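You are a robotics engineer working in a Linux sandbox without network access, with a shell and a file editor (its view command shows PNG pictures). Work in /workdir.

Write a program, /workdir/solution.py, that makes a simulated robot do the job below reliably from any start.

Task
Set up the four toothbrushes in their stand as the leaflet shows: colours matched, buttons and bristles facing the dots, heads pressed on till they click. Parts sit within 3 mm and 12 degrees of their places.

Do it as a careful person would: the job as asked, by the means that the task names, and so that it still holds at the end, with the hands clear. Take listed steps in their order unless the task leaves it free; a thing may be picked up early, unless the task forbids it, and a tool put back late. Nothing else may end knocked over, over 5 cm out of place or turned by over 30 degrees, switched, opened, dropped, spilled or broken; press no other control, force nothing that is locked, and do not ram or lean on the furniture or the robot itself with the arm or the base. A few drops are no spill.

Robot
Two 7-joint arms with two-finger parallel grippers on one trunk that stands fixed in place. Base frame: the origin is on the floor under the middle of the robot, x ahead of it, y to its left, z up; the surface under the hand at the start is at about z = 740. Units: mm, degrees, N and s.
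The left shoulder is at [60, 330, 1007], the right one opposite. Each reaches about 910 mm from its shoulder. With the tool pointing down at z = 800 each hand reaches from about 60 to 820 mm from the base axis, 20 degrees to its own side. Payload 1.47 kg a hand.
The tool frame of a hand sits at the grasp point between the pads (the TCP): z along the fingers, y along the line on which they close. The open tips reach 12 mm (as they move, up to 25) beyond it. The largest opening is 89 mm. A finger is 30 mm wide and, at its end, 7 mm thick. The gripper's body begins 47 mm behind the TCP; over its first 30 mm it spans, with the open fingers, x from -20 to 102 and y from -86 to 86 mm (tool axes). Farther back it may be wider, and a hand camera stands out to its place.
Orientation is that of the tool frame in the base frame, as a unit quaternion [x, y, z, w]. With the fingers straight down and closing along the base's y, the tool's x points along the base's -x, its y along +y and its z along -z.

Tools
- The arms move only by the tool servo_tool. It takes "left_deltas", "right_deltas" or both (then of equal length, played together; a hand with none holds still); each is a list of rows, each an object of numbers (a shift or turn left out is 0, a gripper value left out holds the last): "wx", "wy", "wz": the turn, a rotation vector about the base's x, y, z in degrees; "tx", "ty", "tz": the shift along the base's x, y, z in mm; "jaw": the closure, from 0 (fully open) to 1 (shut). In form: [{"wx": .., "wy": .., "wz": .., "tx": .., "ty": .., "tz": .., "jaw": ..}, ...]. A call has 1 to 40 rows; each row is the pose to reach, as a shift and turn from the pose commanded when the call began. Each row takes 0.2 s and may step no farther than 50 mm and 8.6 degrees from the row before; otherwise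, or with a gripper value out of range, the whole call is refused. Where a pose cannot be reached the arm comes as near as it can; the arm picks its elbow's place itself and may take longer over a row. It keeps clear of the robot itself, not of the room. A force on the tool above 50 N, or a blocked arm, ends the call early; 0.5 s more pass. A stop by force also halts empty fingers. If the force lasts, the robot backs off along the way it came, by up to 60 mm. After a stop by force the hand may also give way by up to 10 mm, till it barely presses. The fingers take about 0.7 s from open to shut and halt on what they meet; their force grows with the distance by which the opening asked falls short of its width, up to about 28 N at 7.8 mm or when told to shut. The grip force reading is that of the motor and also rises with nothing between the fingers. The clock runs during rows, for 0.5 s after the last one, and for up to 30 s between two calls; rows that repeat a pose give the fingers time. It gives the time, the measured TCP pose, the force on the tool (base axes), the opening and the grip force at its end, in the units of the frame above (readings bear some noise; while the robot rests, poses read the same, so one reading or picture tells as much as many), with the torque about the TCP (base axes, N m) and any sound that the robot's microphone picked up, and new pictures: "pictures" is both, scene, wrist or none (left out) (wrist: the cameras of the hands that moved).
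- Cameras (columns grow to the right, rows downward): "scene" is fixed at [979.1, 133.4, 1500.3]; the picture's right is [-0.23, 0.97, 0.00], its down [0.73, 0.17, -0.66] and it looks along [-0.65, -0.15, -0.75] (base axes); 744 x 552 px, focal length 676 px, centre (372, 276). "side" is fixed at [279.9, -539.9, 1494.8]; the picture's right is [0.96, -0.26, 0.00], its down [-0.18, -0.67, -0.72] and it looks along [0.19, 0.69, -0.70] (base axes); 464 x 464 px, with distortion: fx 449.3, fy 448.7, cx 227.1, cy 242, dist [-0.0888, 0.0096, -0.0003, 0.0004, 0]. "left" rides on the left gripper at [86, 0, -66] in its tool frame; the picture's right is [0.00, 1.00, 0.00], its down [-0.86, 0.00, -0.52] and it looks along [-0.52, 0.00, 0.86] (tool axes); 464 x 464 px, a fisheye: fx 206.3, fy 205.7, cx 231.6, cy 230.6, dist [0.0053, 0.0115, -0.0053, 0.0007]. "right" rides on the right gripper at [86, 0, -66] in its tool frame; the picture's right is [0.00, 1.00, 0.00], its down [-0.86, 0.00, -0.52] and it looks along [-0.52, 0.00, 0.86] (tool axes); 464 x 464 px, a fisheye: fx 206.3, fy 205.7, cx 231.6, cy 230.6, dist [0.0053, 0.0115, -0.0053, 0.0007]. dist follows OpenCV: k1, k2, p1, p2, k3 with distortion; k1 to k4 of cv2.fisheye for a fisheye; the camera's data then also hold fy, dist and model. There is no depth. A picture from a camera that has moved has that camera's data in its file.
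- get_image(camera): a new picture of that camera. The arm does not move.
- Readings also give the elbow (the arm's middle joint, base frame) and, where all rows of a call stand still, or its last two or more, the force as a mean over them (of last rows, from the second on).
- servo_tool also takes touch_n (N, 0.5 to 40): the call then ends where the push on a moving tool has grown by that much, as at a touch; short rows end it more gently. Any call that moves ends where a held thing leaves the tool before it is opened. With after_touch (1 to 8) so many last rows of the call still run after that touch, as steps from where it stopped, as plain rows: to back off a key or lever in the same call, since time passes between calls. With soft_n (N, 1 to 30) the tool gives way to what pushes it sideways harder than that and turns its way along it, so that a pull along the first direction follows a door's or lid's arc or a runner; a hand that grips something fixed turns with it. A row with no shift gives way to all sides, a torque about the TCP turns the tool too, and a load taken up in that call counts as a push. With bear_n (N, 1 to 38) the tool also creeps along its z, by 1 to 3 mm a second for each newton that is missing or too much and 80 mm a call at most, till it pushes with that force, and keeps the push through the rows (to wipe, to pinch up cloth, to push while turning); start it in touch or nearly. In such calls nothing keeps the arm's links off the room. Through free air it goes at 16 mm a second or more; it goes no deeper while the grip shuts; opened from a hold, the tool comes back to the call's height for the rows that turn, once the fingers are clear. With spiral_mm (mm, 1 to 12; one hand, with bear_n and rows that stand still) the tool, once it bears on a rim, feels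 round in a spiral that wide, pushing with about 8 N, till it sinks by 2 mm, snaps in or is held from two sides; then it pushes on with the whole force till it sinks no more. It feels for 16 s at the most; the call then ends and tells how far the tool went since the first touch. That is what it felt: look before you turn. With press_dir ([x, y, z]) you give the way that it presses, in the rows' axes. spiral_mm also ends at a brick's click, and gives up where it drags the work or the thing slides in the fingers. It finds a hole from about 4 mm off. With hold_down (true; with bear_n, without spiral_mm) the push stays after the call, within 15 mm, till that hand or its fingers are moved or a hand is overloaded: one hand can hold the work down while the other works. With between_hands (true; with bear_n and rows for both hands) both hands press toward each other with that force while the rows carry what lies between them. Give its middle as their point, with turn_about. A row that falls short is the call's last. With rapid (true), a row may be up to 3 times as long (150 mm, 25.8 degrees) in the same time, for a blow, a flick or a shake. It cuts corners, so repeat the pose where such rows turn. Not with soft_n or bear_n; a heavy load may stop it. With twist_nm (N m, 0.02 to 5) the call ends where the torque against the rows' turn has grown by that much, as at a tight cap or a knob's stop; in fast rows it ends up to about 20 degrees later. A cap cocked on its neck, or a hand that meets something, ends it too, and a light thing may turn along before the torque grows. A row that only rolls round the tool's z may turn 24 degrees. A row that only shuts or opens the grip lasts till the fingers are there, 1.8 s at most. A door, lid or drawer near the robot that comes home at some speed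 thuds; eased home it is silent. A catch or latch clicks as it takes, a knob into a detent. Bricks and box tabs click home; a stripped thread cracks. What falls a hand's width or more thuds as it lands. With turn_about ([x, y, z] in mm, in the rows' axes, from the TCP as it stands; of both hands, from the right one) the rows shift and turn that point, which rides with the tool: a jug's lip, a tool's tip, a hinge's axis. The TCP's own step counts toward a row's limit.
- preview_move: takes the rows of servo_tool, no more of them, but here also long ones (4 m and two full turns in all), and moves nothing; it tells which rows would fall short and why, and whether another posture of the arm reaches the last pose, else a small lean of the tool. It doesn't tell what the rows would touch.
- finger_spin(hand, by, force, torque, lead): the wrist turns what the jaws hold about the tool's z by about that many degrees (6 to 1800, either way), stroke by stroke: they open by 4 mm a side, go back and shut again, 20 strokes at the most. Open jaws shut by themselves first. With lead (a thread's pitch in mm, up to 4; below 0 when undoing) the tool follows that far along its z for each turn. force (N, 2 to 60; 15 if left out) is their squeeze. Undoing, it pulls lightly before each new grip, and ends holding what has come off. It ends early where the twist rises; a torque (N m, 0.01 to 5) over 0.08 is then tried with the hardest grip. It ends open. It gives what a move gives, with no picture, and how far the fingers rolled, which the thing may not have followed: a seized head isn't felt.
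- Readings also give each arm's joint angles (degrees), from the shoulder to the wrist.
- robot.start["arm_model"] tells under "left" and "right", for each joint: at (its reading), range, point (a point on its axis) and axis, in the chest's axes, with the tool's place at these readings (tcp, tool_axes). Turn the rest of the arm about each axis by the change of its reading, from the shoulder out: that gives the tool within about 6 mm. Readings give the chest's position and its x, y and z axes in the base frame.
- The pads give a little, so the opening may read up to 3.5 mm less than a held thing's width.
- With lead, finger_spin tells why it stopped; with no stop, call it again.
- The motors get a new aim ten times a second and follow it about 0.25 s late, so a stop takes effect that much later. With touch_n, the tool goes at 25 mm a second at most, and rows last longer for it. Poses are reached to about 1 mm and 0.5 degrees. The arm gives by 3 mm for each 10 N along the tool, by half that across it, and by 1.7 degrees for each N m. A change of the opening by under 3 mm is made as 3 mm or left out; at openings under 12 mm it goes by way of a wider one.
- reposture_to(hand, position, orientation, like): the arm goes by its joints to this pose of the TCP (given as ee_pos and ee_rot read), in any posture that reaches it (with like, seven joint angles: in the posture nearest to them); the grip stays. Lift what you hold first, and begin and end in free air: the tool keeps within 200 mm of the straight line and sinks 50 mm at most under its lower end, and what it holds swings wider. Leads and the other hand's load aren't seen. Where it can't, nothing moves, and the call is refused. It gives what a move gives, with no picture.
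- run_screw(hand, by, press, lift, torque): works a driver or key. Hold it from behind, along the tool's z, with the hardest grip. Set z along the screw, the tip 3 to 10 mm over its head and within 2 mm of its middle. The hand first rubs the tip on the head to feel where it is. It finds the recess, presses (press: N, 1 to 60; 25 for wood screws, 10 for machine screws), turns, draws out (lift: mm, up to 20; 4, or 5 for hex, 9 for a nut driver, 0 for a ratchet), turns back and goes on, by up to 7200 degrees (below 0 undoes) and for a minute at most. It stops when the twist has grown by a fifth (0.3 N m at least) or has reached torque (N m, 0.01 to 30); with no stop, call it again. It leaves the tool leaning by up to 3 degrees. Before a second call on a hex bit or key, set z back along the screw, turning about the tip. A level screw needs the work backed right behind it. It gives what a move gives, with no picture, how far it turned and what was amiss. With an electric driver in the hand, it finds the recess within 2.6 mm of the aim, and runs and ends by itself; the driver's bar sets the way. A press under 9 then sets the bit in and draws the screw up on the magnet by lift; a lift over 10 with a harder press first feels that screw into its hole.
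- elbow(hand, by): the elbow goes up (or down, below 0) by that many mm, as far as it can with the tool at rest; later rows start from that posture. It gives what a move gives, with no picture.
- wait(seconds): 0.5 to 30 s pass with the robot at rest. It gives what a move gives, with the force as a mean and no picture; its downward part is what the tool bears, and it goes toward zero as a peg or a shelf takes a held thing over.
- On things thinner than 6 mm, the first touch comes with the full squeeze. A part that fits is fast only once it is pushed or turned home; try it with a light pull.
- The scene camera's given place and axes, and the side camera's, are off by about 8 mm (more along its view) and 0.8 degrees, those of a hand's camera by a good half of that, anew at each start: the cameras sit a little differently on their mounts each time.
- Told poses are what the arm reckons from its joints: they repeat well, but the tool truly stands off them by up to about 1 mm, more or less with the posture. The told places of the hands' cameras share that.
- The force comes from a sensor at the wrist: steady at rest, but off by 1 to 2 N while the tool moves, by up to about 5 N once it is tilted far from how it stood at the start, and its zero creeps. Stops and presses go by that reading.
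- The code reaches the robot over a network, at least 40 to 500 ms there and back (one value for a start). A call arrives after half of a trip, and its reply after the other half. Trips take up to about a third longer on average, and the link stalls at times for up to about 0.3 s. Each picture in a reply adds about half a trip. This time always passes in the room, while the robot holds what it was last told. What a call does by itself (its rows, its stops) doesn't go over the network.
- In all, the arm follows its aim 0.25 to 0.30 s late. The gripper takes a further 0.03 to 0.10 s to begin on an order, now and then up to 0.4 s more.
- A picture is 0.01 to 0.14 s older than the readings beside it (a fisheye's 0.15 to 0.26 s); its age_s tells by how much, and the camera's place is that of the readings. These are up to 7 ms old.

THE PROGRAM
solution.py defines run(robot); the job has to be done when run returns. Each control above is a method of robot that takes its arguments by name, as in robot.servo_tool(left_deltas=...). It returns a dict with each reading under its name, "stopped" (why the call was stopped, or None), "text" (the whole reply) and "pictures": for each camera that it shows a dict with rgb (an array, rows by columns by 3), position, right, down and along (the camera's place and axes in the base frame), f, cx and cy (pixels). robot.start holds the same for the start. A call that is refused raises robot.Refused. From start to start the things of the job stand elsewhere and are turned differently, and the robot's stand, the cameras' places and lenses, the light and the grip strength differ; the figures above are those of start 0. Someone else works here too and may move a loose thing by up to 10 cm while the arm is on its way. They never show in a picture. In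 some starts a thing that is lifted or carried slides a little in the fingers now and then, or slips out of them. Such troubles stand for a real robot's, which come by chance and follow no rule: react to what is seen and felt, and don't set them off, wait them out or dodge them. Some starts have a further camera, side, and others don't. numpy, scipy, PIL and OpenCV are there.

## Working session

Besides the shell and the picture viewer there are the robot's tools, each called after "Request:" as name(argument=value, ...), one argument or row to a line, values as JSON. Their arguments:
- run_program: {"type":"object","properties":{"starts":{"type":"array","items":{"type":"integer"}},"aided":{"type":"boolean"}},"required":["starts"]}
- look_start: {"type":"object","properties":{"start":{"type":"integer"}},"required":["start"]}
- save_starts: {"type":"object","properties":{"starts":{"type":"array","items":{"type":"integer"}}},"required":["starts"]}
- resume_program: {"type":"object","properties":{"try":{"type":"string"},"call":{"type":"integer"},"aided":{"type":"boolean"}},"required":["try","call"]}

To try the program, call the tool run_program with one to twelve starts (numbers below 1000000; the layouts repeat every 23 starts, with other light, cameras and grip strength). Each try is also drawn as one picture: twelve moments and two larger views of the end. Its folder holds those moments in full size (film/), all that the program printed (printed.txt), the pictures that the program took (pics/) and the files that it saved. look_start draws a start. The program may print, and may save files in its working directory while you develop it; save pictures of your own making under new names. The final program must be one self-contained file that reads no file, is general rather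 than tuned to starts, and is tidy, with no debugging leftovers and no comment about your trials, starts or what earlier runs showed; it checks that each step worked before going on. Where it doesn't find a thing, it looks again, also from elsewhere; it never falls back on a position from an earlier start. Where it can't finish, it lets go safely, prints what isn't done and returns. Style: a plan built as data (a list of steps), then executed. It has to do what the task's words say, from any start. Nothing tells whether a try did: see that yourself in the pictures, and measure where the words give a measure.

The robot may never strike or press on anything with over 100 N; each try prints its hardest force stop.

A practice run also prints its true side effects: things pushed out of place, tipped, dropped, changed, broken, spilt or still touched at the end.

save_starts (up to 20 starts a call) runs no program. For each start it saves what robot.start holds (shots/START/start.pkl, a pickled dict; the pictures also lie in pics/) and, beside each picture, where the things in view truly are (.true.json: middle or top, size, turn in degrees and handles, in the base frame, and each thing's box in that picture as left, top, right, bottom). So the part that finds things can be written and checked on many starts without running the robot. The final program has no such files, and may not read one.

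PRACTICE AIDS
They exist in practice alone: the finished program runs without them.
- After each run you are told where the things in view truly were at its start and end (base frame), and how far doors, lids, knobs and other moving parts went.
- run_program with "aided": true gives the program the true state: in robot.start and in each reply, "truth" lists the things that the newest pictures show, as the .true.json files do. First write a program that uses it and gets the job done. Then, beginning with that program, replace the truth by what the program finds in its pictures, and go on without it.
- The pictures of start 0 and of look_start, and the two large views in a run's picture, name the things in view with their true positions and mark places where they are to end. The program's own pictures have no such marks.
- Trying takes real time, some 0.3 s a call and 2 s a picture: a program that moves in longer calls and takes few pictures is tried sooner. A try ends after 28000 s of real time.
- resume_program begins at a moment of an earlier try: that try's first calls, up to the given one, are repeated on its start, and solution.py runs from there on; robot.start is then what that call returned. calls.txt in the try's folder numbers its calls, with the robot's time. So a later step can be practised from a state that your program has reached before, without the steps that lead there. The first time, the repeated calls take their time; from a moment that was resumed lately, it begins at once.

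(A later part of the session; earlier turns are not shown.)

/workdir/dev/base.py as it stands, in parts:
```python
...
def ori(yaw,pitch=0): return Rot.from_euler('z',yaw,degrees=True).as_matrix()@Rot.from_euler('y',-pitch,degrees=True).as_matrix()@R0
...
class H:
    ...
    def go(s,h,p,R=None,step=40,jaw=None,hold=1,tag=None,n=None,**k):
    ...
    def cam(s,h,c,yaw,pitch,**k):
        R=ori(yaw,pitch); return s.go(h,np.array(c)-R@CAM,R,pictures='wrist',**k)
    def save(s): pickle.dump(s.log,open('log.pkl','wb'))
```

Request:
run_program(
  starts=[0],
  aided=true,
)

```text
start 0: the program ran to its end; ended at 24 s after 15 calls; force stops 0; side effects: none; picture: runs/003_start0/film.png
truly, at the start (base frame, mm): toothbrush stand middle [525.0, 32.0, 770.0], turned -93.0 degrees; blue toothbrush handle middle [417.0, 162.0, 818.0], turned -68.0 degrees; blue marker ring middle [544.0, -189.0, 764.0], turned -93.0 degrees; pink toothbrush handle middle [576.0, 240.0, 818.0], turned -123.0 degrees; pink marker ring middle [479.0, -186.0, 764.0], turned -93.0 degrees; green toothbrush handle middle [508.0, 188.0, 818.0], turned -93.0 degrees; green marker ring middle [547.0, -130.0, 764.0], turned -93.0 degrees; yellow toothbrush handle middle [446.0, 246.0, 818.0], turned -43.0 degrees; yellow marker ring middle [482.0, -126.0, 764.0], turned -93.0 degrees; new brush head middle [399.0, 48.0, 789.0], turned -93.0 degrees; new brush head middle [396.0, -18.0, 789.0], turned -58.0 degrees; new brush head middle [393.0, -81.0, 789.0], turned -118.0 degrees; new brush head middle [389.0, -147.0, 789.0], turned -78.0 degrees; grey work board middle [480.0, 24.0, 753.0], turned -93.0 degrees
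truly, at the end (base frame, mm): toothbrush stand middle [525.0, 32.0, 770.0], turned -93.0 degrees; blue toothbrush handle middle [417.0, 162.0, 818.0], turned -68.0 degrees; blue marker ring middle [544.0, -189.0, 764.0], turned -93.0 degrees; pink toothbrush handle middle [576.0, 240.0, 818.0], turned -123.0 degrees; pink marker ring middle [479.0, -186.0, 764.0], turned -93.0 degrees; green toothbrush handle middle [508.0, 188.0, 818.0], turned -93.0 degrees; green marker ring middle [547.0, -130.0, 764.0], turned -93.0 degrees; yellow toothbrush handle middle [446.0, 246.0, 818.0], turned -43.0 degrees; yellow marker ring middle [482.0, -126.0, 764.0], turned -93.0 degrees; new brush head middle [399.0, 48.0, 789.0], turned -93.0 degrees; new brush head middle [396.0, -18.0, 789.0], turned -58.0 degrees; new brush head middle [393.0, -81.0, 789.0], turned -118.0 degrees; new brush head middle [389.0, -147.0, 789.0], turned -78.0 degrees; toothbrush leaflet middle [763.0, -25.0, 873.0], turned -90.0 degrees; grey work board middle [480.0, 24.0, 753.0], turned -93.0 degrees
sition', 'chest axes', 'truth', 'pictures'])
handle front low left t 3.6 want [468.3 162.  895.3] got [468.4 161.7 895.5] rot [0.0, 0.954, 0.0, 0.3] F [-0.9, 0.8, -0.4] gap 88.8 0.0 stop None q [40.0, -11.8, -19.4, 151.1, -67.6, 16.4, -98.0]
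up left t 5.5 want [446. 162. 934.] got [446.4 162.1 934.2] rot [0.001, 1.0, -0.002, -0.001] F [0.1, 0.4, 0.2] gap 88.8 0.0 stop None q [57.6, -8.3, -33.2, 130.2, -5.2, 57.0, -152.5]
handles top left t 7.0 want [526. 190. 924.] got [526.4 190.2 924.4] rot [0.001, 1.0, -0.002, -0.001] F [-0.2, 0.3, 0.0] gap 88.8 0.1 stop None q [52.6, 7.2, -37.3, 117.2, 5.4, 57.2, -167.5]
 left t 9.2 want [ 400  330 1080] got [ 399.6  330.6 1079.7] rot [0.0, 1.0, -0.002, 0.0] F [0.2, 0.2, 0.1] gap 88.8 0.0 stop None q [46.4, -34.4, -33.7, 123.2, -18.1, 86.6, -161.3]
heads right t 11.4 want [416. -81. 834.] got [415.8 -81.1 833.8] rot [-0.001, 1.0, 0.0, 0.0] F [0.5, 0.2, 0.2] gap 88.8 0.0 stop None q [46.7, 5.4, -11.8, 134.8, 1.8, 39.9, -146.4]
heads low right t 13.1 want [437.5 -81.  825.8] got [437.  -81.1 825.9] rot [0.001, 0.966, 0.0, 0.259] F [-0.1, 0.5, 0.7] gap 88.8 0.1 stop None q [51.3, 3.6, -18.0, 145.0, -68.7, 15.9, -81.8]
heads right t 14.8 want [416. -81. 884.] got [416.1 -80.7 884.4] rot [-0.002, 1.0, -0.001, 0.003] F [-0.3, -0.1, -0.1] gap 88.8 0.1 stop None q [50.1, -0.5, -15.0, 132.1, -0.5, 48.2, -144.7]
heads top right t 16.1 want [479. -50. 859.] got [478.7 -50.  858.8] rot [-0.001, 1.0, 0.002, 0.0] F [0.1, 0.3, -0.2] gap 88.8 0.1 stop None q [51.2, 14.7, -18.3, 118.3, 6.4, 47.8, -150.9]
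rings right t 17.5 want [ 526. -156.  834.] got [ 526.2 -156.2  833.8] rot [0.002, 1.0, 0.002, 0.001] F [0.2, 0.2, 0.0] gap 17.8 0.2 stop None q [40.1, 16.6, -20.5, 120.8, 8.5, 43.8, -165.5]
rings right t 18.8 want [ 586. -156.  794.] got [ 585.8 -156.2  793.5] rot [0.001, 1.0, 0.001, 0.0] F [-0.4, 0.1, -0.2] gap 17.8 0.1 stop None q [36.0, 30.4, -19.5, 107.9, 14.3, 43.9, -171.2]
stand right t 20.4 want [556. -20. 864.] got [555.8 -19.4 864.1] rot [0.001, 1.0, 0.001, 0.001] F [0.0, 0.1, 0.1] gap 17.8 0.1 stop None q [47.1, 28.9, -18.0, 96.9, 10.4, 55.7, -154.5]
stand right t 21.7 want [566.  10. 824.] got [566.5  10.2 823.6] rot [0.002, 1.0, 0.001, 0.0] F [-0.2, 0.0, -0.2] gap 88.4 0.1 stop None q [46.4, 36.8, -15.7, 91.1, 11.7, 53.8, -153.0]
leaflet right t 23.8 want [ 668.3 -100.   995.3] got [ 668.2 -100.3  994.9] rot [0.0, 0.955, 0.0, 0.298] F [0.1, 0.2, 0.6] gap 88.4 0.0 stop None q [51.7, 16.7, -31.2, 107.5, -11.0, 26.5, -147.5]
```

```bash
cd /workdir; ls -R runs/003_start0; head -c 5000 runs/003_start0/printed.txt | cut -c1-1500; cat runs/003_start0/calls.txt | cut -c1-200
```

```text
runs/003_start0:
calls.txt
film
film.png
log.pkl
pics
printed.txt
solution.py

runs/003_start0/film:
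00_0s.png
01_0s.png
02_5s.png
03_5s.png
04_11s.png
05_11s.png
06_18s.png
07_18s.png
08_24s.png
09_24s.png
10_24s.png
11_24s.png

runs/003_start0/pics:
000_left.json
000_left.png
000_right.json
000_right.png
000_scene.json
000_scene.png
000_side.json
000_side.png
002_left.json
002_left.png
003_left.json
003_left.png
004_left.json
004_left.png
006_left.json
006_left.png
008_right.json
008_right.png
010_right.json
010_right.png
011_right.json
011_right.png
012_right.json
012_right.png
013_right.json
013_right.png
015_right.json
015_right.png
016_right.json
016_right.png
017_right.json
017_right.png
018_right.json
018_right.png
dict_keys(['stopped', 'text', 't', 'left_ee_pos', 'left_ee_rot', 'left_wrist_force', 'left_moment', 'left_finger_gap', 'left_gripper_force', 'left_joint angles', 'left_elbow', 'right_ee_pos', 'right_ee_rot', 'right_wrist_force', 'right_moment', 'right_finger_gap', 'right_gripper_force', 'right_joint angles', 'right_elbow', 'chest position', 'chest axes', 'truth', 'pictures', 'arm_model'])
[{'name': 'toothbrush stand', 'centre': [525.0, 32.0, 770.0], 'size': [208.0, 68.0, 36.0], 'yaw': -93.0, 'tilt': 0, 'foot_top_z': [752.0, 788.0]}, {'name': 'blue toothbrush handle', 'centre': [417.0, 162.0, 818.0], 'size': [28.0, 23.0, 132.0], 'yaw': -68.0, 'tilt': 0, 'foot_top_z': [752.0, 884.0]}, {'name': 'blue marker ring', 'centre': [544.0, -189.0, 764.0], 'size': [17.0, 18.0, 8.0], 'yaw': -93.0, 'tilt': 0, 'foot_top_z': [760.0, 768.0]}, {'name': 'pink toothbrush handle', 'centre': [576.0, 240.0, 818.0], 'size': [28.0, 23.0, 132.0], 'yaw': -123.0, 'tilt': 0, 'foot_top_z': [752.0, 884.0]}, {'name': 'pink marker ring', 'centre': [479.0, -186.0, 764.0], 'size': [17.0, 18.0, 8.0], 'yaw': -93.0, 'tilt': 0, 'foot_top_z': [760.0, 768.0]}, {'name': 'green toothbrush handle',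 'centre': [508.0, 188.0, 818.0], 'size': [28.0, 23.0, 132.0], 'yaw': -93.0, 'tilt': 0, 'foot_top_z': [752.0, 884.0]}, {'name': 'green marker ring', 'centre': [547.0, -130.0, 764.0], 'size': [17.0, 18.0, 8.0], 'yaw': -93.0, 'tilt': 0, 'foot_top_z': [760.0, 768.0]}, {'name': 'yellow toothbrush handle', 'centre': [446.0, 246.0, 818.0], 'size': [28.0, 23.0, 132.0], 'yaw': -43.0, 'tilt': 0, 'foot_top_z': [752.0, 884.0]}, {'name': 'yellow marker ring', 'centre': [482.0, -126.0, 764.0], 'size': [17.0, 18.0, 8.0], 'yaw': -93.0, 'tilt': 0, 'foot_top_z': [760.0, 768.0]}, {'name': 'new brush head', 'centre': [399.0, 48.0, 789.0], 'size': [14.0, 18.0, 75.0], 'yaw': -93.0, 'tilt': 0, 'foot_top_z': [752.0, 827.0]}, {'name'
['Refused', 'start']
{'stopped': None, 'text': 'left hand would fall short: row 1 (row 1: the arm is stretched; short by 130.0 mm and 0.0 degrees; no clear posture reaches the last pose from here)', 'left hand would fall short': 'row 1 (row 1: the arm is stretched; short by 130.0 mm and 0.0 degrees; no clear posture reaches the last pose from here)', 'truth': [{'name': 'toothbrush stand', 'centre': [525.0, 32.0, 770.0], 'size': [208.0, 68.0, 36.0], 'yaw': -93.0, 'tilt': 0, 'foot_top_z': [752.0, 788.0]}, {'name': 'blue toothbrush handle', 'centre': [417.0, 162.0, 818.0], 'size': [28.0, 23.0, 132.0], 'yaw': -68.0, 'tilt': 0, 'foot_top_z': [752.0, 884.0]}, {'name': 'blue marker ring', 'centre': [544.0, -189.0, 764.0], 'size': [17.0, 18.0, 8.0], 'yaw': -93.0, 'tilt': 0, 'foot_top_z': [760.0, 768.0]}, {'name': 'pink toothbrush handle', 'centre': [576.0, 240.0, 818.0], 'size': [28.0, 23.0, 132.0], 'yaw': -123.0, 'tilt': 0, 'foot_top_z': [752.0, 884.0]}, {'name': 'pink marker ring', 'centre': [479.0, -186.0, 764.0], 'size': [17.0, 18.0, 8.0], 'yaw': -93.0, 'tilt': 0, 'foot_top_z':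 [760.0, 768.0]}, {'name': 'green toothbrush handle', 'centre': [508.0, 188.0, 818.0], 'size': [28.0, 23.0, 132.0], 'yaw': -93.0, 'tilt': 0, 'foot_top_z': [752.0, 884.0]}, {'name': 'green marker ring', 'centre': [547.0, -130.0, 764.0], 'size': [17.0, 18.0, 8.0], 'yaw': -93.0, 'tilt': 0, 'foot_top_z': [760.0, 768.0]}, {'name': 'yellow toothbrush handle', 'centre': [446.0, 246.0, 818.0], 'size': [28.0, 23.0, 132.0], 'yaw': -43.0,
handle front left t 2.1 want [440.2 162.  888.5] got [440.1 162.7 888.6] rot [0.001
1 0.1 s preview_move
2 2.1 s servo_tool
3 3.6 s servo_tool
4 5.5 s servo_tool
5 7.0 s servo_tool
6 9.2 s servo_tool
7 11.4 s servo_tool
8 13.1 s servo_tool
9 14.8 s servo_tool
10 16.1 s servo_tool
11 17.5 s servo_tool
12 18.8 s servo_tool
13 20.4 s servo_tool
14 21.7 s servo_tool
15 23.8 s servo_tool
```

```bash
cd /workdir; cat > dev/mont.py <<'EOF'
import sys
from PIL import Image
# usage: mont.py out cols scale [crop l,t,r,b] files...
out,cols,scale=sys.argv[1],int(sys.argv[2]),float(sys.argv[3]); fs=sys.argv[4:]
crop=None
if ',' in fs[0]: crop=tuple(map(int,fs[0].split(','))); fs=fs[1:]
ims=[Image.open(f).convert('RGB') for f in fs]
if crop: ims=[i.crop(crop) for i in ims]
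ims=[i.resize((int(i.width*scale),int(i.height*scale)),Image.BICUBIC) for i in ims]
w=max(i.width for i in ims);h=max(i.height for i in ims)
W=Image.new('RGB',(cols*w,-(-len(ims)//cols)*h))
for k,i in enumerate(ims): W.paste(i,((k%cols)*w,(k//cols)*h))
W.save(out)
EOF
P=runs/003_start0/pics; python3 dev/mont.py v/a.png 2 1.9 $P/002_left.png $P/003_left.png $P/006_left.png $P/018_right.png;  python3 dev/mont.py v/b.png 3 1.4 $P/008_right.png $P/010_right.png $P/012_right.png $P/013_right.png $P/015_right.png $P/017_right.png
```

```text
(no output)
```

View /workdir/v/a.png

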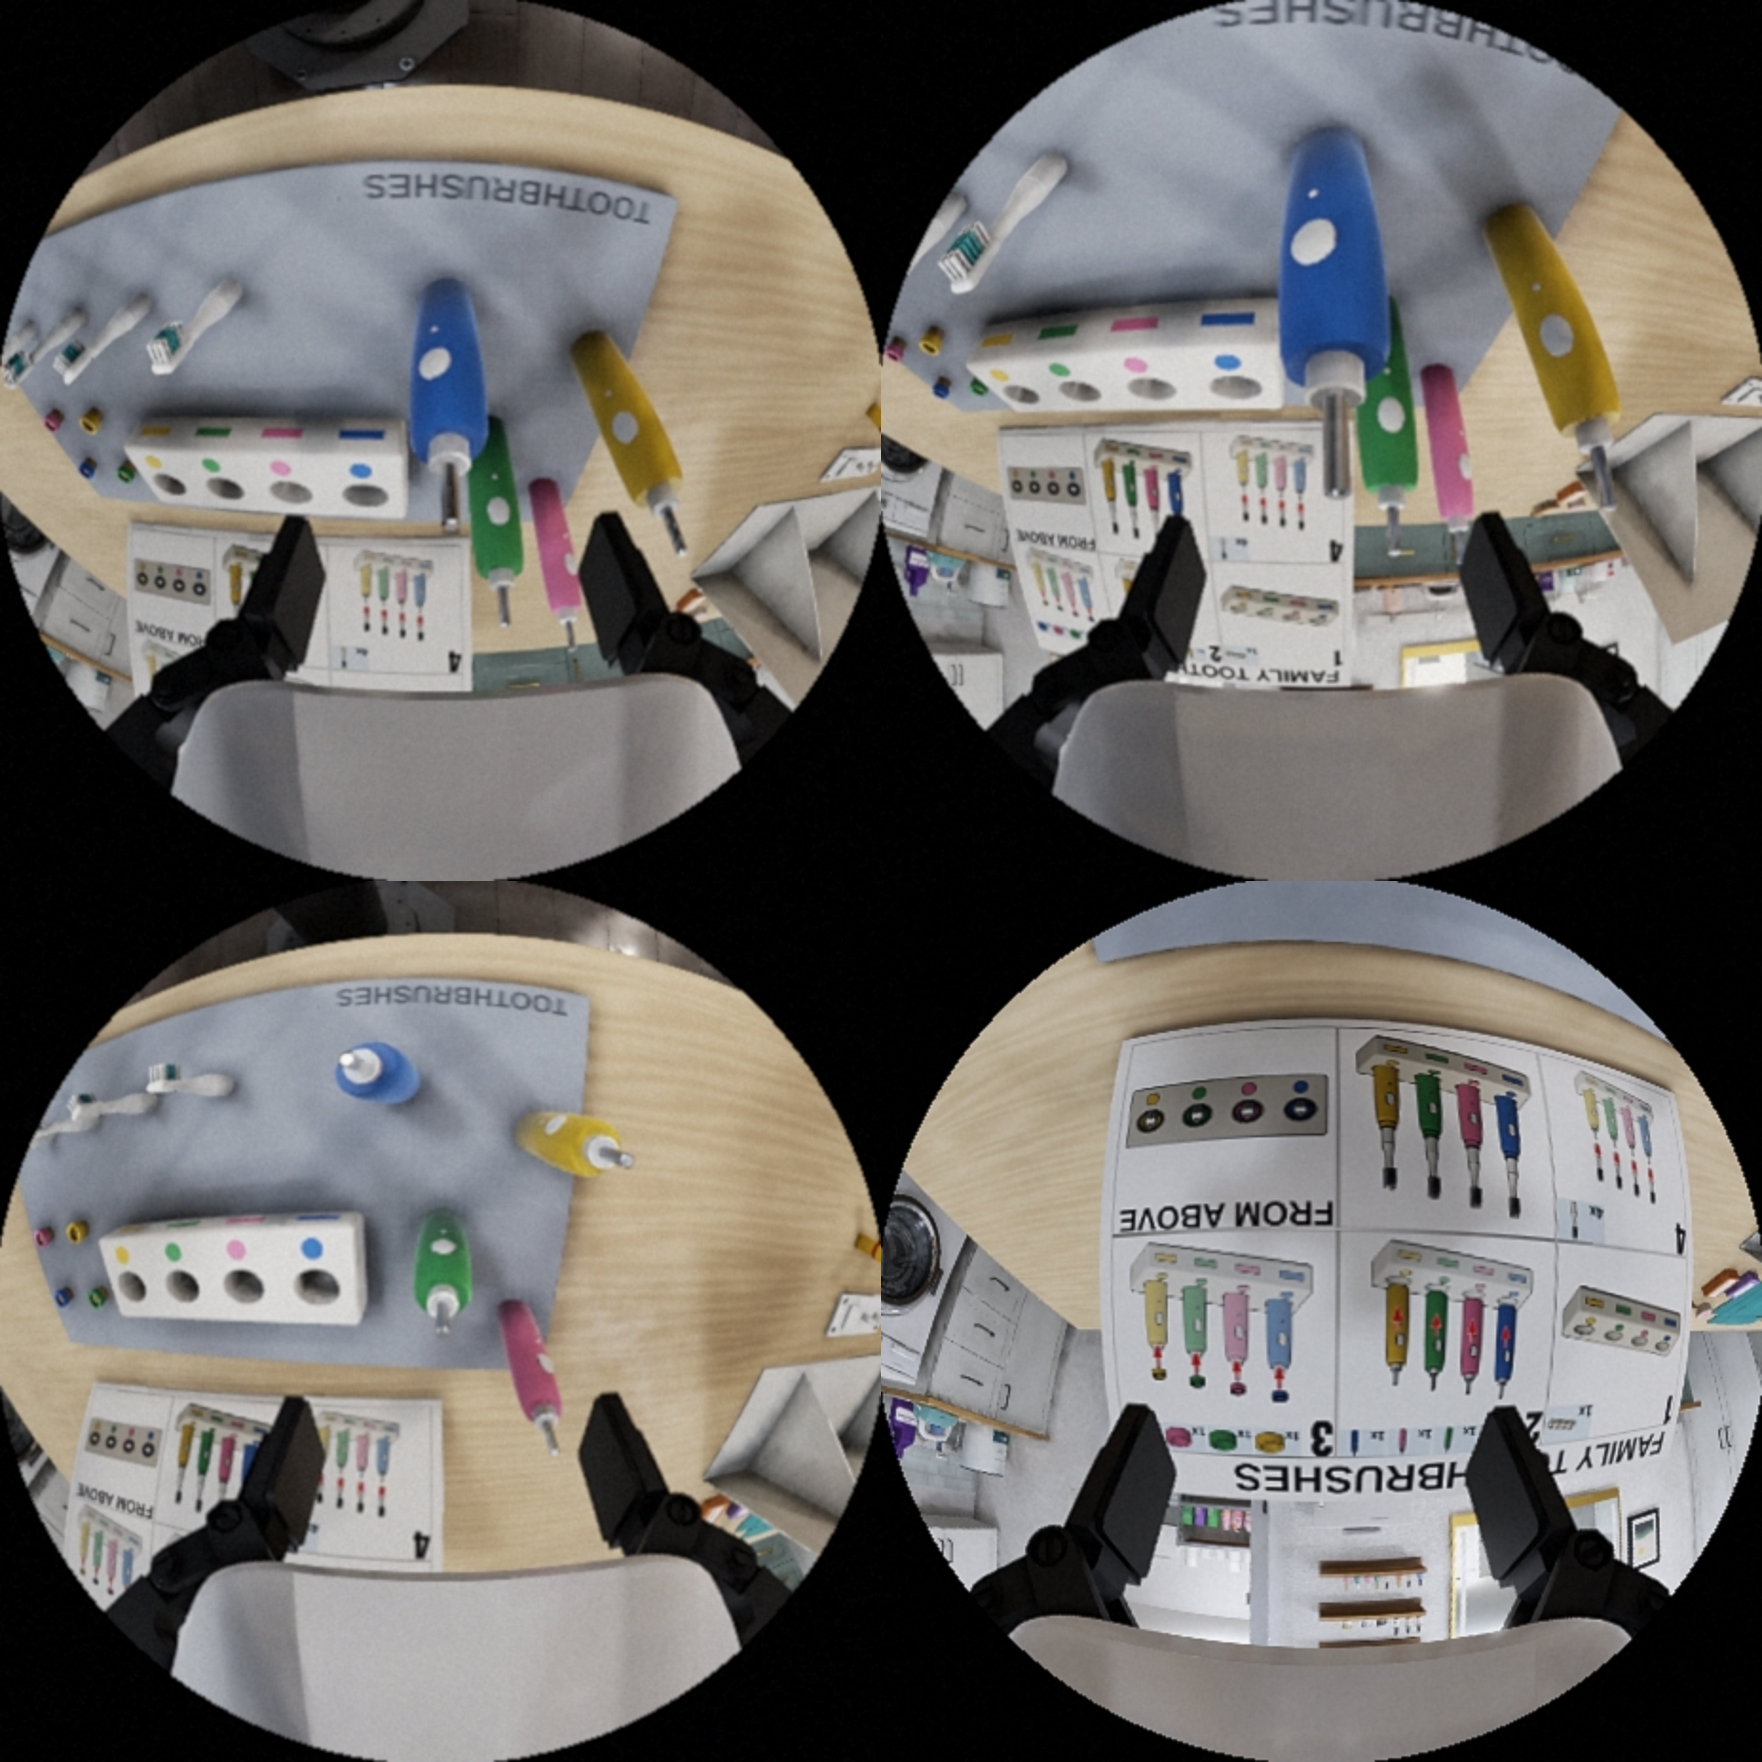

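View /workdir/v/b.png

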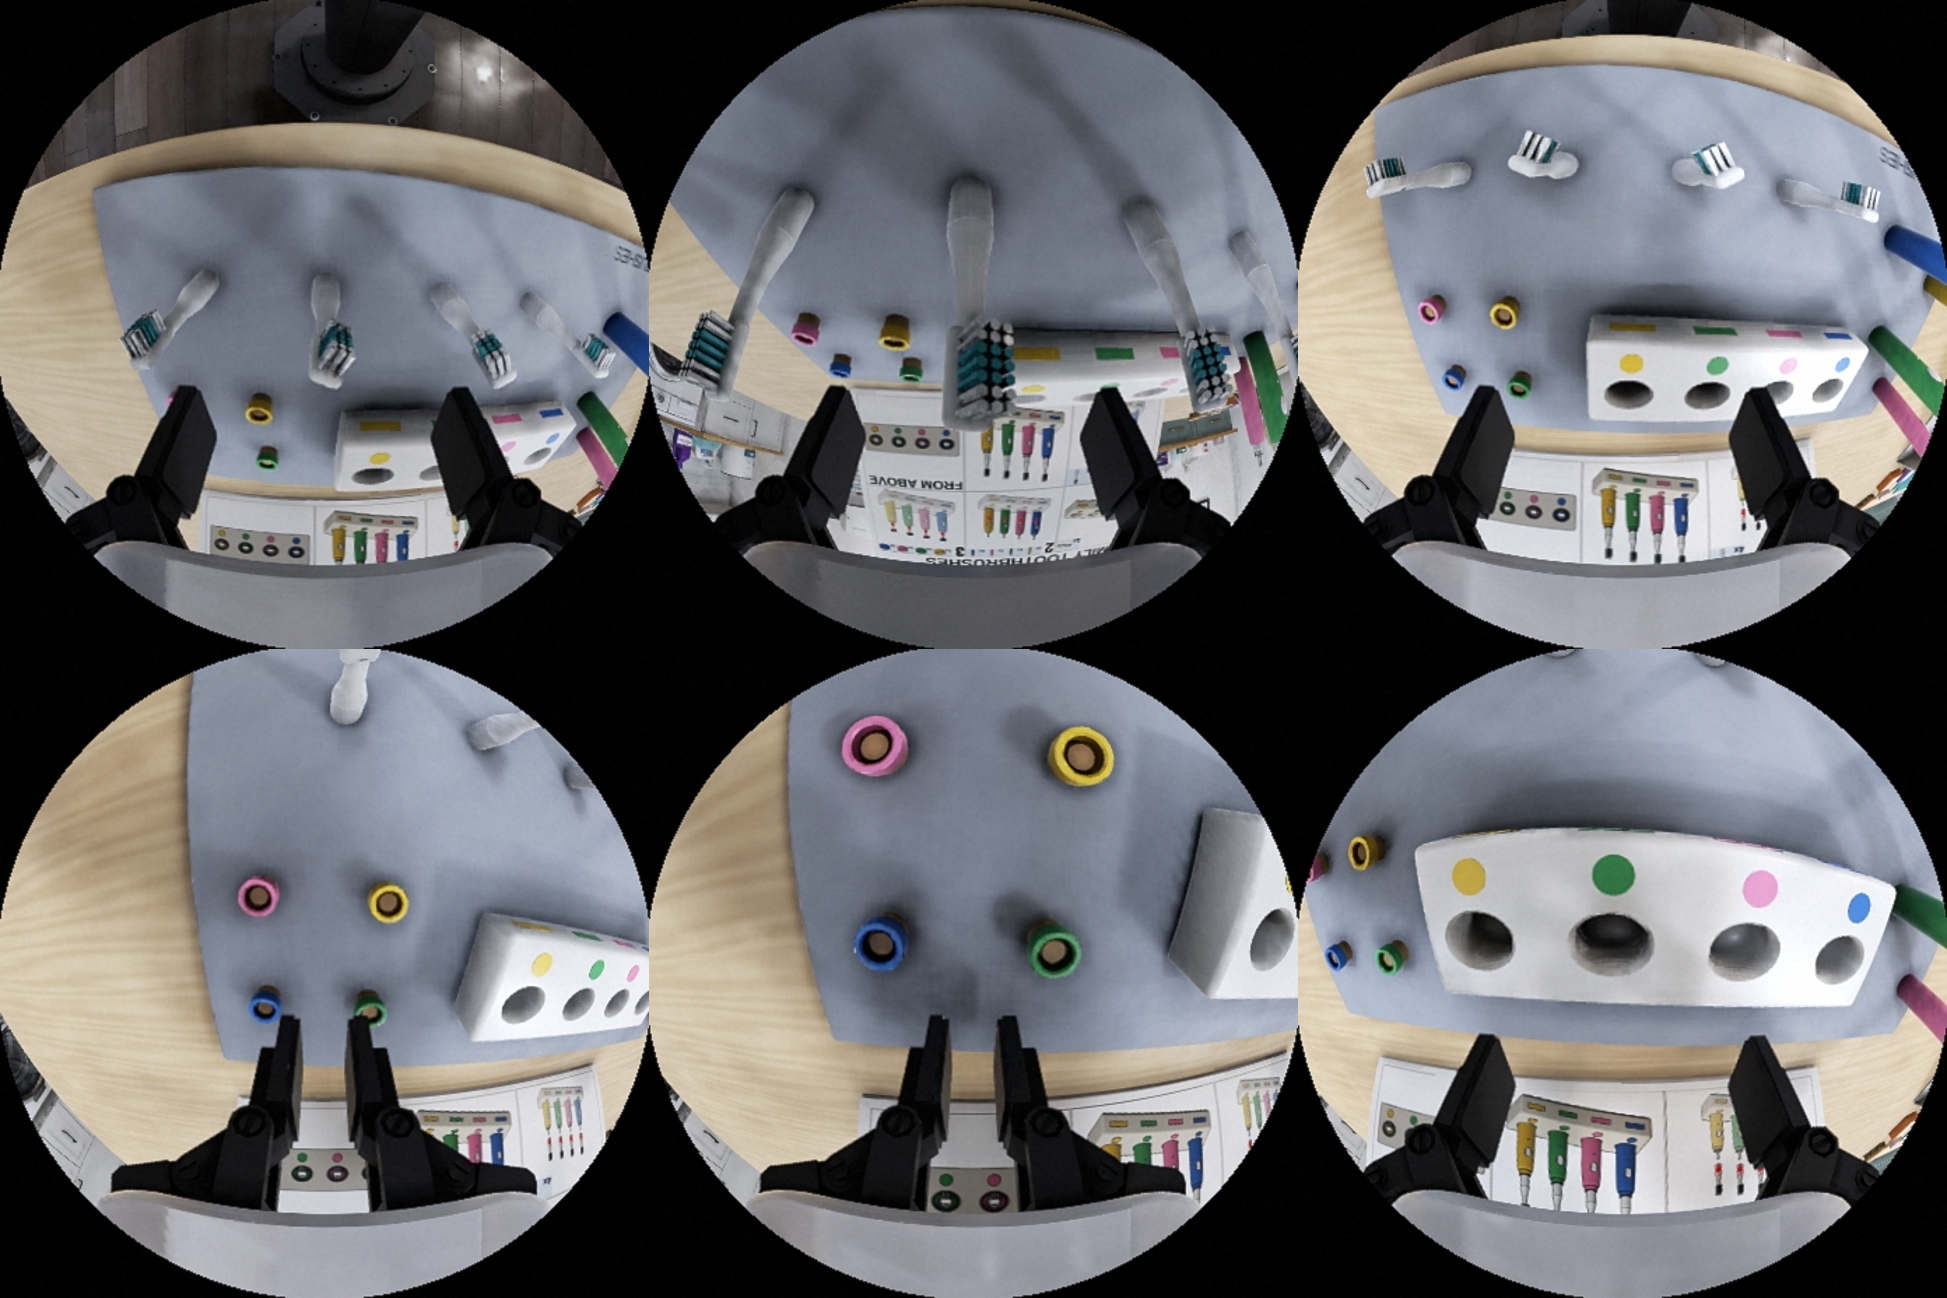

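```bash
cd /workdir; cat > dev/e2.py <<'EOF'
def run(robot):
    h=H(robot)
    h.go('left',[400,400,1080],ori(0))
    for c,y,p in [((430,-40,980),0,0),((480,-90,960),-45,0),((560,-60,960),-90,0),((600,-40,960),-135,0),((600,-80,960),-180,0),((560,-60,960),-90,0),((430,-100,930),0,15),((420,-100,1000),10,-15)]:
        h.cam('right',c,y,p,tag='cal')
    h.go('right',[400,-330,1080],ori(0))
    for c,y,p in [((430,60,1000),0,0),((480,30,1000),45,0),((540,-20,1000),90,0),((600,20,1000),135,0),((620,40,1000),180,0),((540,-20,1000),90,0),((400,60,1000),0,20),((420,100,1020),-10,-15)]:
        h.cam('left',c,y,p,tag='cal')
    h.cam('left',[417,70,960],90,0,tag='blue')
    h.cam('left',[417,60,900],90,25,tag='blue side')
    h.cam('left',[417,70,980],90,0,tag='blue')
    h.cam('left',[417,162,980],45,0,tag='blue top')
    h.go('left',[450,150,1000],ori(90),jaw=0.8)
    h.cam('right',[450,-90,1020],60,35,tag='gripper')
    h.go('left',[450,150,1000],ori(0),jaw=0.8)
    h.cam('right',[450,-90,1020],60,35,tag='gripper')
    h.go('left',[450,150,1000],ori(90),jaw=0.0)
    h.cam('right',[450,-90,1020],60,35,tag='gripper')
    h.go('right',[400,-330,1080],ori(0))
    h.go('left',[640,60,1080],ori(13,30),jaw=0.8,pictures='both')
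    h.go('left',[620,60,1080],ori(103,0),jaw=0.8,pictures='both')
    h.save()
EOF
cat dev/base.py dev/e2.py > solution.py
```

```text
(no output)
```

Request:
run_program(
  starts=[0],
)

```text
start 0: the program ran to its end; ended at 74 s after 31 calls; force stops 0; side effects: none; picture: runs/004_start0/film.png
truly, at the start (base frame, mm): toothbrush stand middle [525.0, 32.0, 770.0], turned -93.0 degrees; blue toothbrush handle middle [417.0, 162.0, 818.0], turned -68.0 degrees; blue marker ring middle [544.0, -189.0, 764.0], turned -93.0 degrees; pink toothbrush handle middle [576.0, 240.0, 818.0], turned -123.0 degrees; pink marker ring middle [479.0, -186.0, 764.0], turned -93.0 degrees; green toothbrush handle middle [508.0, 188.0, 818.0], turned -93.0 degrees; green marker ring middle [547.0, -130.0, 764.0], turned -93.0 degrees; yellow toothbrush handle middle [446.0, 246.0, 818.0], turned -43.0 degrees; yellow marker ring middle [482.0, -126.0, 764.0], turned -93.0 degrees; new brush head middle [399.0, 48.0, 789.0], turned -93.0 degrees; new brush head middle [396.0, -18.0, 789.0], turned -58.0 degrees; new brush head middle [393.0, -81.0, 789.0], turned -118.0 degrees; new brush head middle [389.0, -147.0, 789.0], turned -78.0 degrees; grey work board middle [480.0, 24.0, 753.0], turned -93.0 degrees
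truly, at the end (base frame, mm): toothbrush stand middle [525.0, 32.0, 770.0], turned -93.0 degrees; blue toothbrush handle middle [417.0, 162.0, 818.0], turned -68.0 degrees; blue marker ring middle [544.0, -189.0, 764.0], turned -93.0 degrees; pink toothbrush handle middle [576.0, 240.0, 818.0], turned -123.0 degrees; pink marker ring middle [479.0, -186.0, 764.0], turned -93.0 degrees; green toothbrush handle middle [508.0, 188.0, 818.0], turned -93.0 degrees; green marker ring middle [547.0, -130.0, 764.0], turned -93.0 degrees; yellow toothbrush handle middle [446.0, 246.0, 818.0], turned -43.0 degrees; yellow marker ring middle [482.0, -126.0, 764.0], turned -93.0 degrees; new brush head middle [399.0, 48.0, 789.0], turned -93.0 degrees; new brush head middle [396.0, -18.0, 789.0], turned -58.0 degrees; new brush head middle [393.0, -81.0, 789.0], turned -118.0 degrees; new brush head middle [389.0, -147.0, 789.0], turned -78.0 degrees; toothbrush leaflet middle [763.0, -25.0, 873.0], turned -90.0 degrees; grey work board middle [480.0, 24.0, 753.0], turned -93.0 degrees
 -175.1]
blue left t 46.5 want [417. 156. 894.] got [417.6 156.2 894. ] rot [-0.705, 0.709, -0.001, -0.001] F [0.0, 0.1, -0.2] gap 88.8 0.1 stop None q [77.0, -12.6, -50.1, 138.4, -12.4, 50.4, -54.7]
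blue side left t 48.2 want [417.  165.8 876.5] got [417.5 165.7 876.2] rot [0.691, -0.69, -0.153, -0.154] F [-0.2, 0.3, -0.8] gap 88.8 0.1 stop None q [78.7, 4.6, -43.9, 129.0, -19.3, 63.6, -44.4]
blue left t 49.9 want [417. 156. 914.] got [417.1 156.7 914.1] rot [-0.706, 0.708, 0.0, 0.001] F [-0.1, 0.1, 0.4] gap 88.8 0.1 stop None q [77.6, -15.7, -49.7, 136.6, -14.8, 54.5, -52.4]
blue top left t 51.9 want [477.8 222.8 914. ] got [478. 223. 914.] rot [-0.383, 0.924, 0.001, -0.001] F [-0.1, 0.1, 0.3] gap 88.8 0.0 stop None q [86.7, -10.5, -70.4, 129.7, -12.1, 54.6, -111.3]
 left t 54.0 want [ 450  150 1000] got [ 449.9  150.  1000.2] rot [0.708, -0.706, 0.0, 0.002] F [0.1, 0.5, -0.4] gap 17.8 0.1 stop None q [77.6, -13.6, -48.7, 120.6, -10.6, 68.9, -56.3]
gripper right t 56.6 want [ 504.2    3.8 1015.3] got [ 504.5    4.8 1015.8] rot [-0.478, 0.826, 0.152, 0.259] F [0.3, 0.0, -0.2] gap 88.8 0.2 stop None q [123.6, -40.8, -80.8, 123.5, -45.5, 35.8, -175.7]
 left t 59.9 want [ 450  150 1000] got [449.9 150.2 999.9] rot [0.001, 1.0, -0.001, 0.001] F [-0.2, 0.4, 0.3] gap 17.8 0.0 stop None q [94.4, -21.1, -61.8, 120.5, -19.6, 70.8, -139.2]
gripper right t 60.9 want [ 504.2    3.8 1015.3] got [ 504.5    4.3 1015.7] rot [-0.478, 0.826, 0.152, 0.259] F [0.2, -0.1, -0.2] gap 88.8 0.0 stop None q [123.5, -40.8, -80.7, 123.6, -45.5, 35.7, -175.7]
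 left t 64.2 want [ 450  150 1000] got [450.1 149.8 999.8] rot [-0.707, 0.708, -0.001, 0.001] F [-0.2, 0.2, 0.2] gap 88.8 0.1 stop None q [78.5, -14.0, -49.3, 120.8, -11.4, 68.7, -55.9]
gripper right t 65.2 want [ 504.2    3.8 1015.3] got [ 504.4    4.  1015.6] rot [-0.478, 0.826, 0.152, 0.259] F [0.3, -0.2, -0.3] gap 88.8 0.0 stop None q [123.5, -40.8, -80.7, 123.6, -45.5, 35.7, -175.7]
 right t 67.9 want [ 400 -330 1080] got [ 399.5 -330.1 1080. ] rot [0.0, 1.0, 0.001, 0.0] F [0.0, 0.2, 0.2] gap 88.8 0.1 stop None q [74.3, -49.9, -46.6, 121.3, -33.9, 96.6, -144.3]
 left t 70.9 want [ 640   60 1080] got [ 640.5   60.8 1080. ] rot [-0.111, 0.959, 0.031, 0.257] F [-0.9, 0.4, -0.5] gap 17.8 0.2 stop None q [69.3, 19.9, -46.2, 89.3, -6.3, 53.5, -136.4]
 left t 74.3 want [ 620   60 1080] got [ 620.5   60.  1079.9] rot [0.783, -0.622, 0.0, 0.001] F [0.2, 0.0, 0.4] gap 17.8 0.0 stop None q [46.1, 41.5, -45.0, 47.0, 28.5, 99.8, -62.5]
```

```bash
cd /workdir; cut -c1-60,130-260 runs/004_start0/printed.txt | head -18 | sed 's/rot.*stop/ stop/' ; ls runs/004_start0/pics/*.png | tail -14 | tr '\n' ' '; P=runs/004_start0/pics; python3 dev/mont.py v/a.png 3 1.3 $(ls $P/*right.png | tail -3) $(ls $P/*scene.png | tail -2) $(ls $P/*left.png | tail -5 | head -1)
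```

```text
 left t 2.4 want [ 400  400 1080] got [ 400.2  400.7 1080.2]one q [51.2, -40.3, -43.4, 121.2, -26.3, 90.3, -164.7]
cal right t 4.4 want [516. -40. 914.] got [515.6 -39.9 913.2None q [44.3, 16.6, -13.1, 105.4, 4.4, 58.5, -150.6]
cal right t 6.5 want [ 540.8 -150.8  894. ] got [ 541.  -1508 0.0 stop None q [40.1, 13.6, -20.9, 113.4, 6.0, 54.1, -118.6]
cal right t 8.6 want [ 560. -146.  894.] got [ 560.8 -146.  0.1 stop None q [45.6, 18.3, -27.9, 108.5, 10.4, 55.8, -77.1]
cal right t 10.6 want [ 539.2 -100.8  894. ] got [ 539.2 -10 88.8 0.1 stop None q [56.5, 18.9, -34.0, 108.9, 12.8, 56.0, -28.3]
cal right t 12.7 want [514. -80. 894.] got [514.1 -80.  894.q [64.6, 17.1, -38.7, 112.1, 13.0, 55.1, 19.6]
cal right t 16.0 want [ 560. -146.  894.] got [ 559.9 -145.71 stop None q [45.4, 18.0, -27.6, 108.8, 9.9, 55.5, -76.6]
cal right t 19.3 want [ 530.2 -100.   888.5] got [529.9 -99.8 0.1 stop None q [42.9, 7.9, -15.2, 125.9, -9.2, 33.4, -145.1]
cal right t 21.0 want [485.  -88.5 914. ] got [485.1 -88.  98 0.1 stop None q [40.6, 18.2, -14.9, 101.4, 9.2, 75.6, -167.4]
 right t 23.5 want [ 400 -330 1080] got [ 399.8 -329.4 1080. None q [31.2, -30.0, -23.3, 123.7, -11.5, 84.3, -168.1]
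cal left t 26.3 want [516.  60. 934.] got [516.4  59.4 933.5e q [69.5, 17.4, -43.2, 105.8, 13.5, 62.0, -158.7]
cal left t 28.4 want [540.8  90.8 934. ] got [540.6  91.2 93stop None q [70.6, 21.0, -50.4, 104.0, 18.1, 63.3, -121.0]
cal left t 30.5 want [540.  66. 934.] got [540.1  66.2 933.7op None q [76.3, 26.5, -56.3, 100.8, 24.1, 65.7, -77.3]
cal left t 32.5 want [539.2  80.8 934. ] got [539.1  80.8 930 stop None q [83.0, 30.6, -66.9, 102.4, 30.6, 67.5, -38.2]
cal left t 34.6 want [534.  40. 934.] got [534.3  40.1 934.1None q [86.7, 38.9, -71.6, 97.4, 38.7, 72.6, 6.5]
cal left t 37.9 want [540.  66. 934.] got [540.   66.2 933.9stop None q [76.6, 26.8, -56.9, 100.6, 24.4, 66.1, -77.6]
cal left t 41.2 want [503.4  60.  967.4] got [503.7  59.5 96top None q [88.8, -1.6, -53.5, 123.6, -19.3, 42.4, -132.3]
cal left t 43.0 want [485.   88.5 934. ] got [484.7  87.9 93stop None q [67.3, 22.9, -46.9, 98.8, 19.4, 81.2, -175.1]
runs/004_start0/pics/021_left.png runs/004_start0/pics/023_left.png runs/004_start0/pics/024_left.png runs/004_start0/pics/026_left.png runs/004_start0/pics/027_left.png runs/004_start0/pics/029_left.png runs/004_start0/pics/030_left.png runs/004_start0/pics/033_right.png runs/004_start0/pics/036_right.png runs/004_start0/pics/038_right.png runs/004_start0/pics/041_left.png runs/004_start0/pics/041_scene.png runs/004_start0/pics/042_left.png runs/004_start0/pics/042_scene.png 
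```

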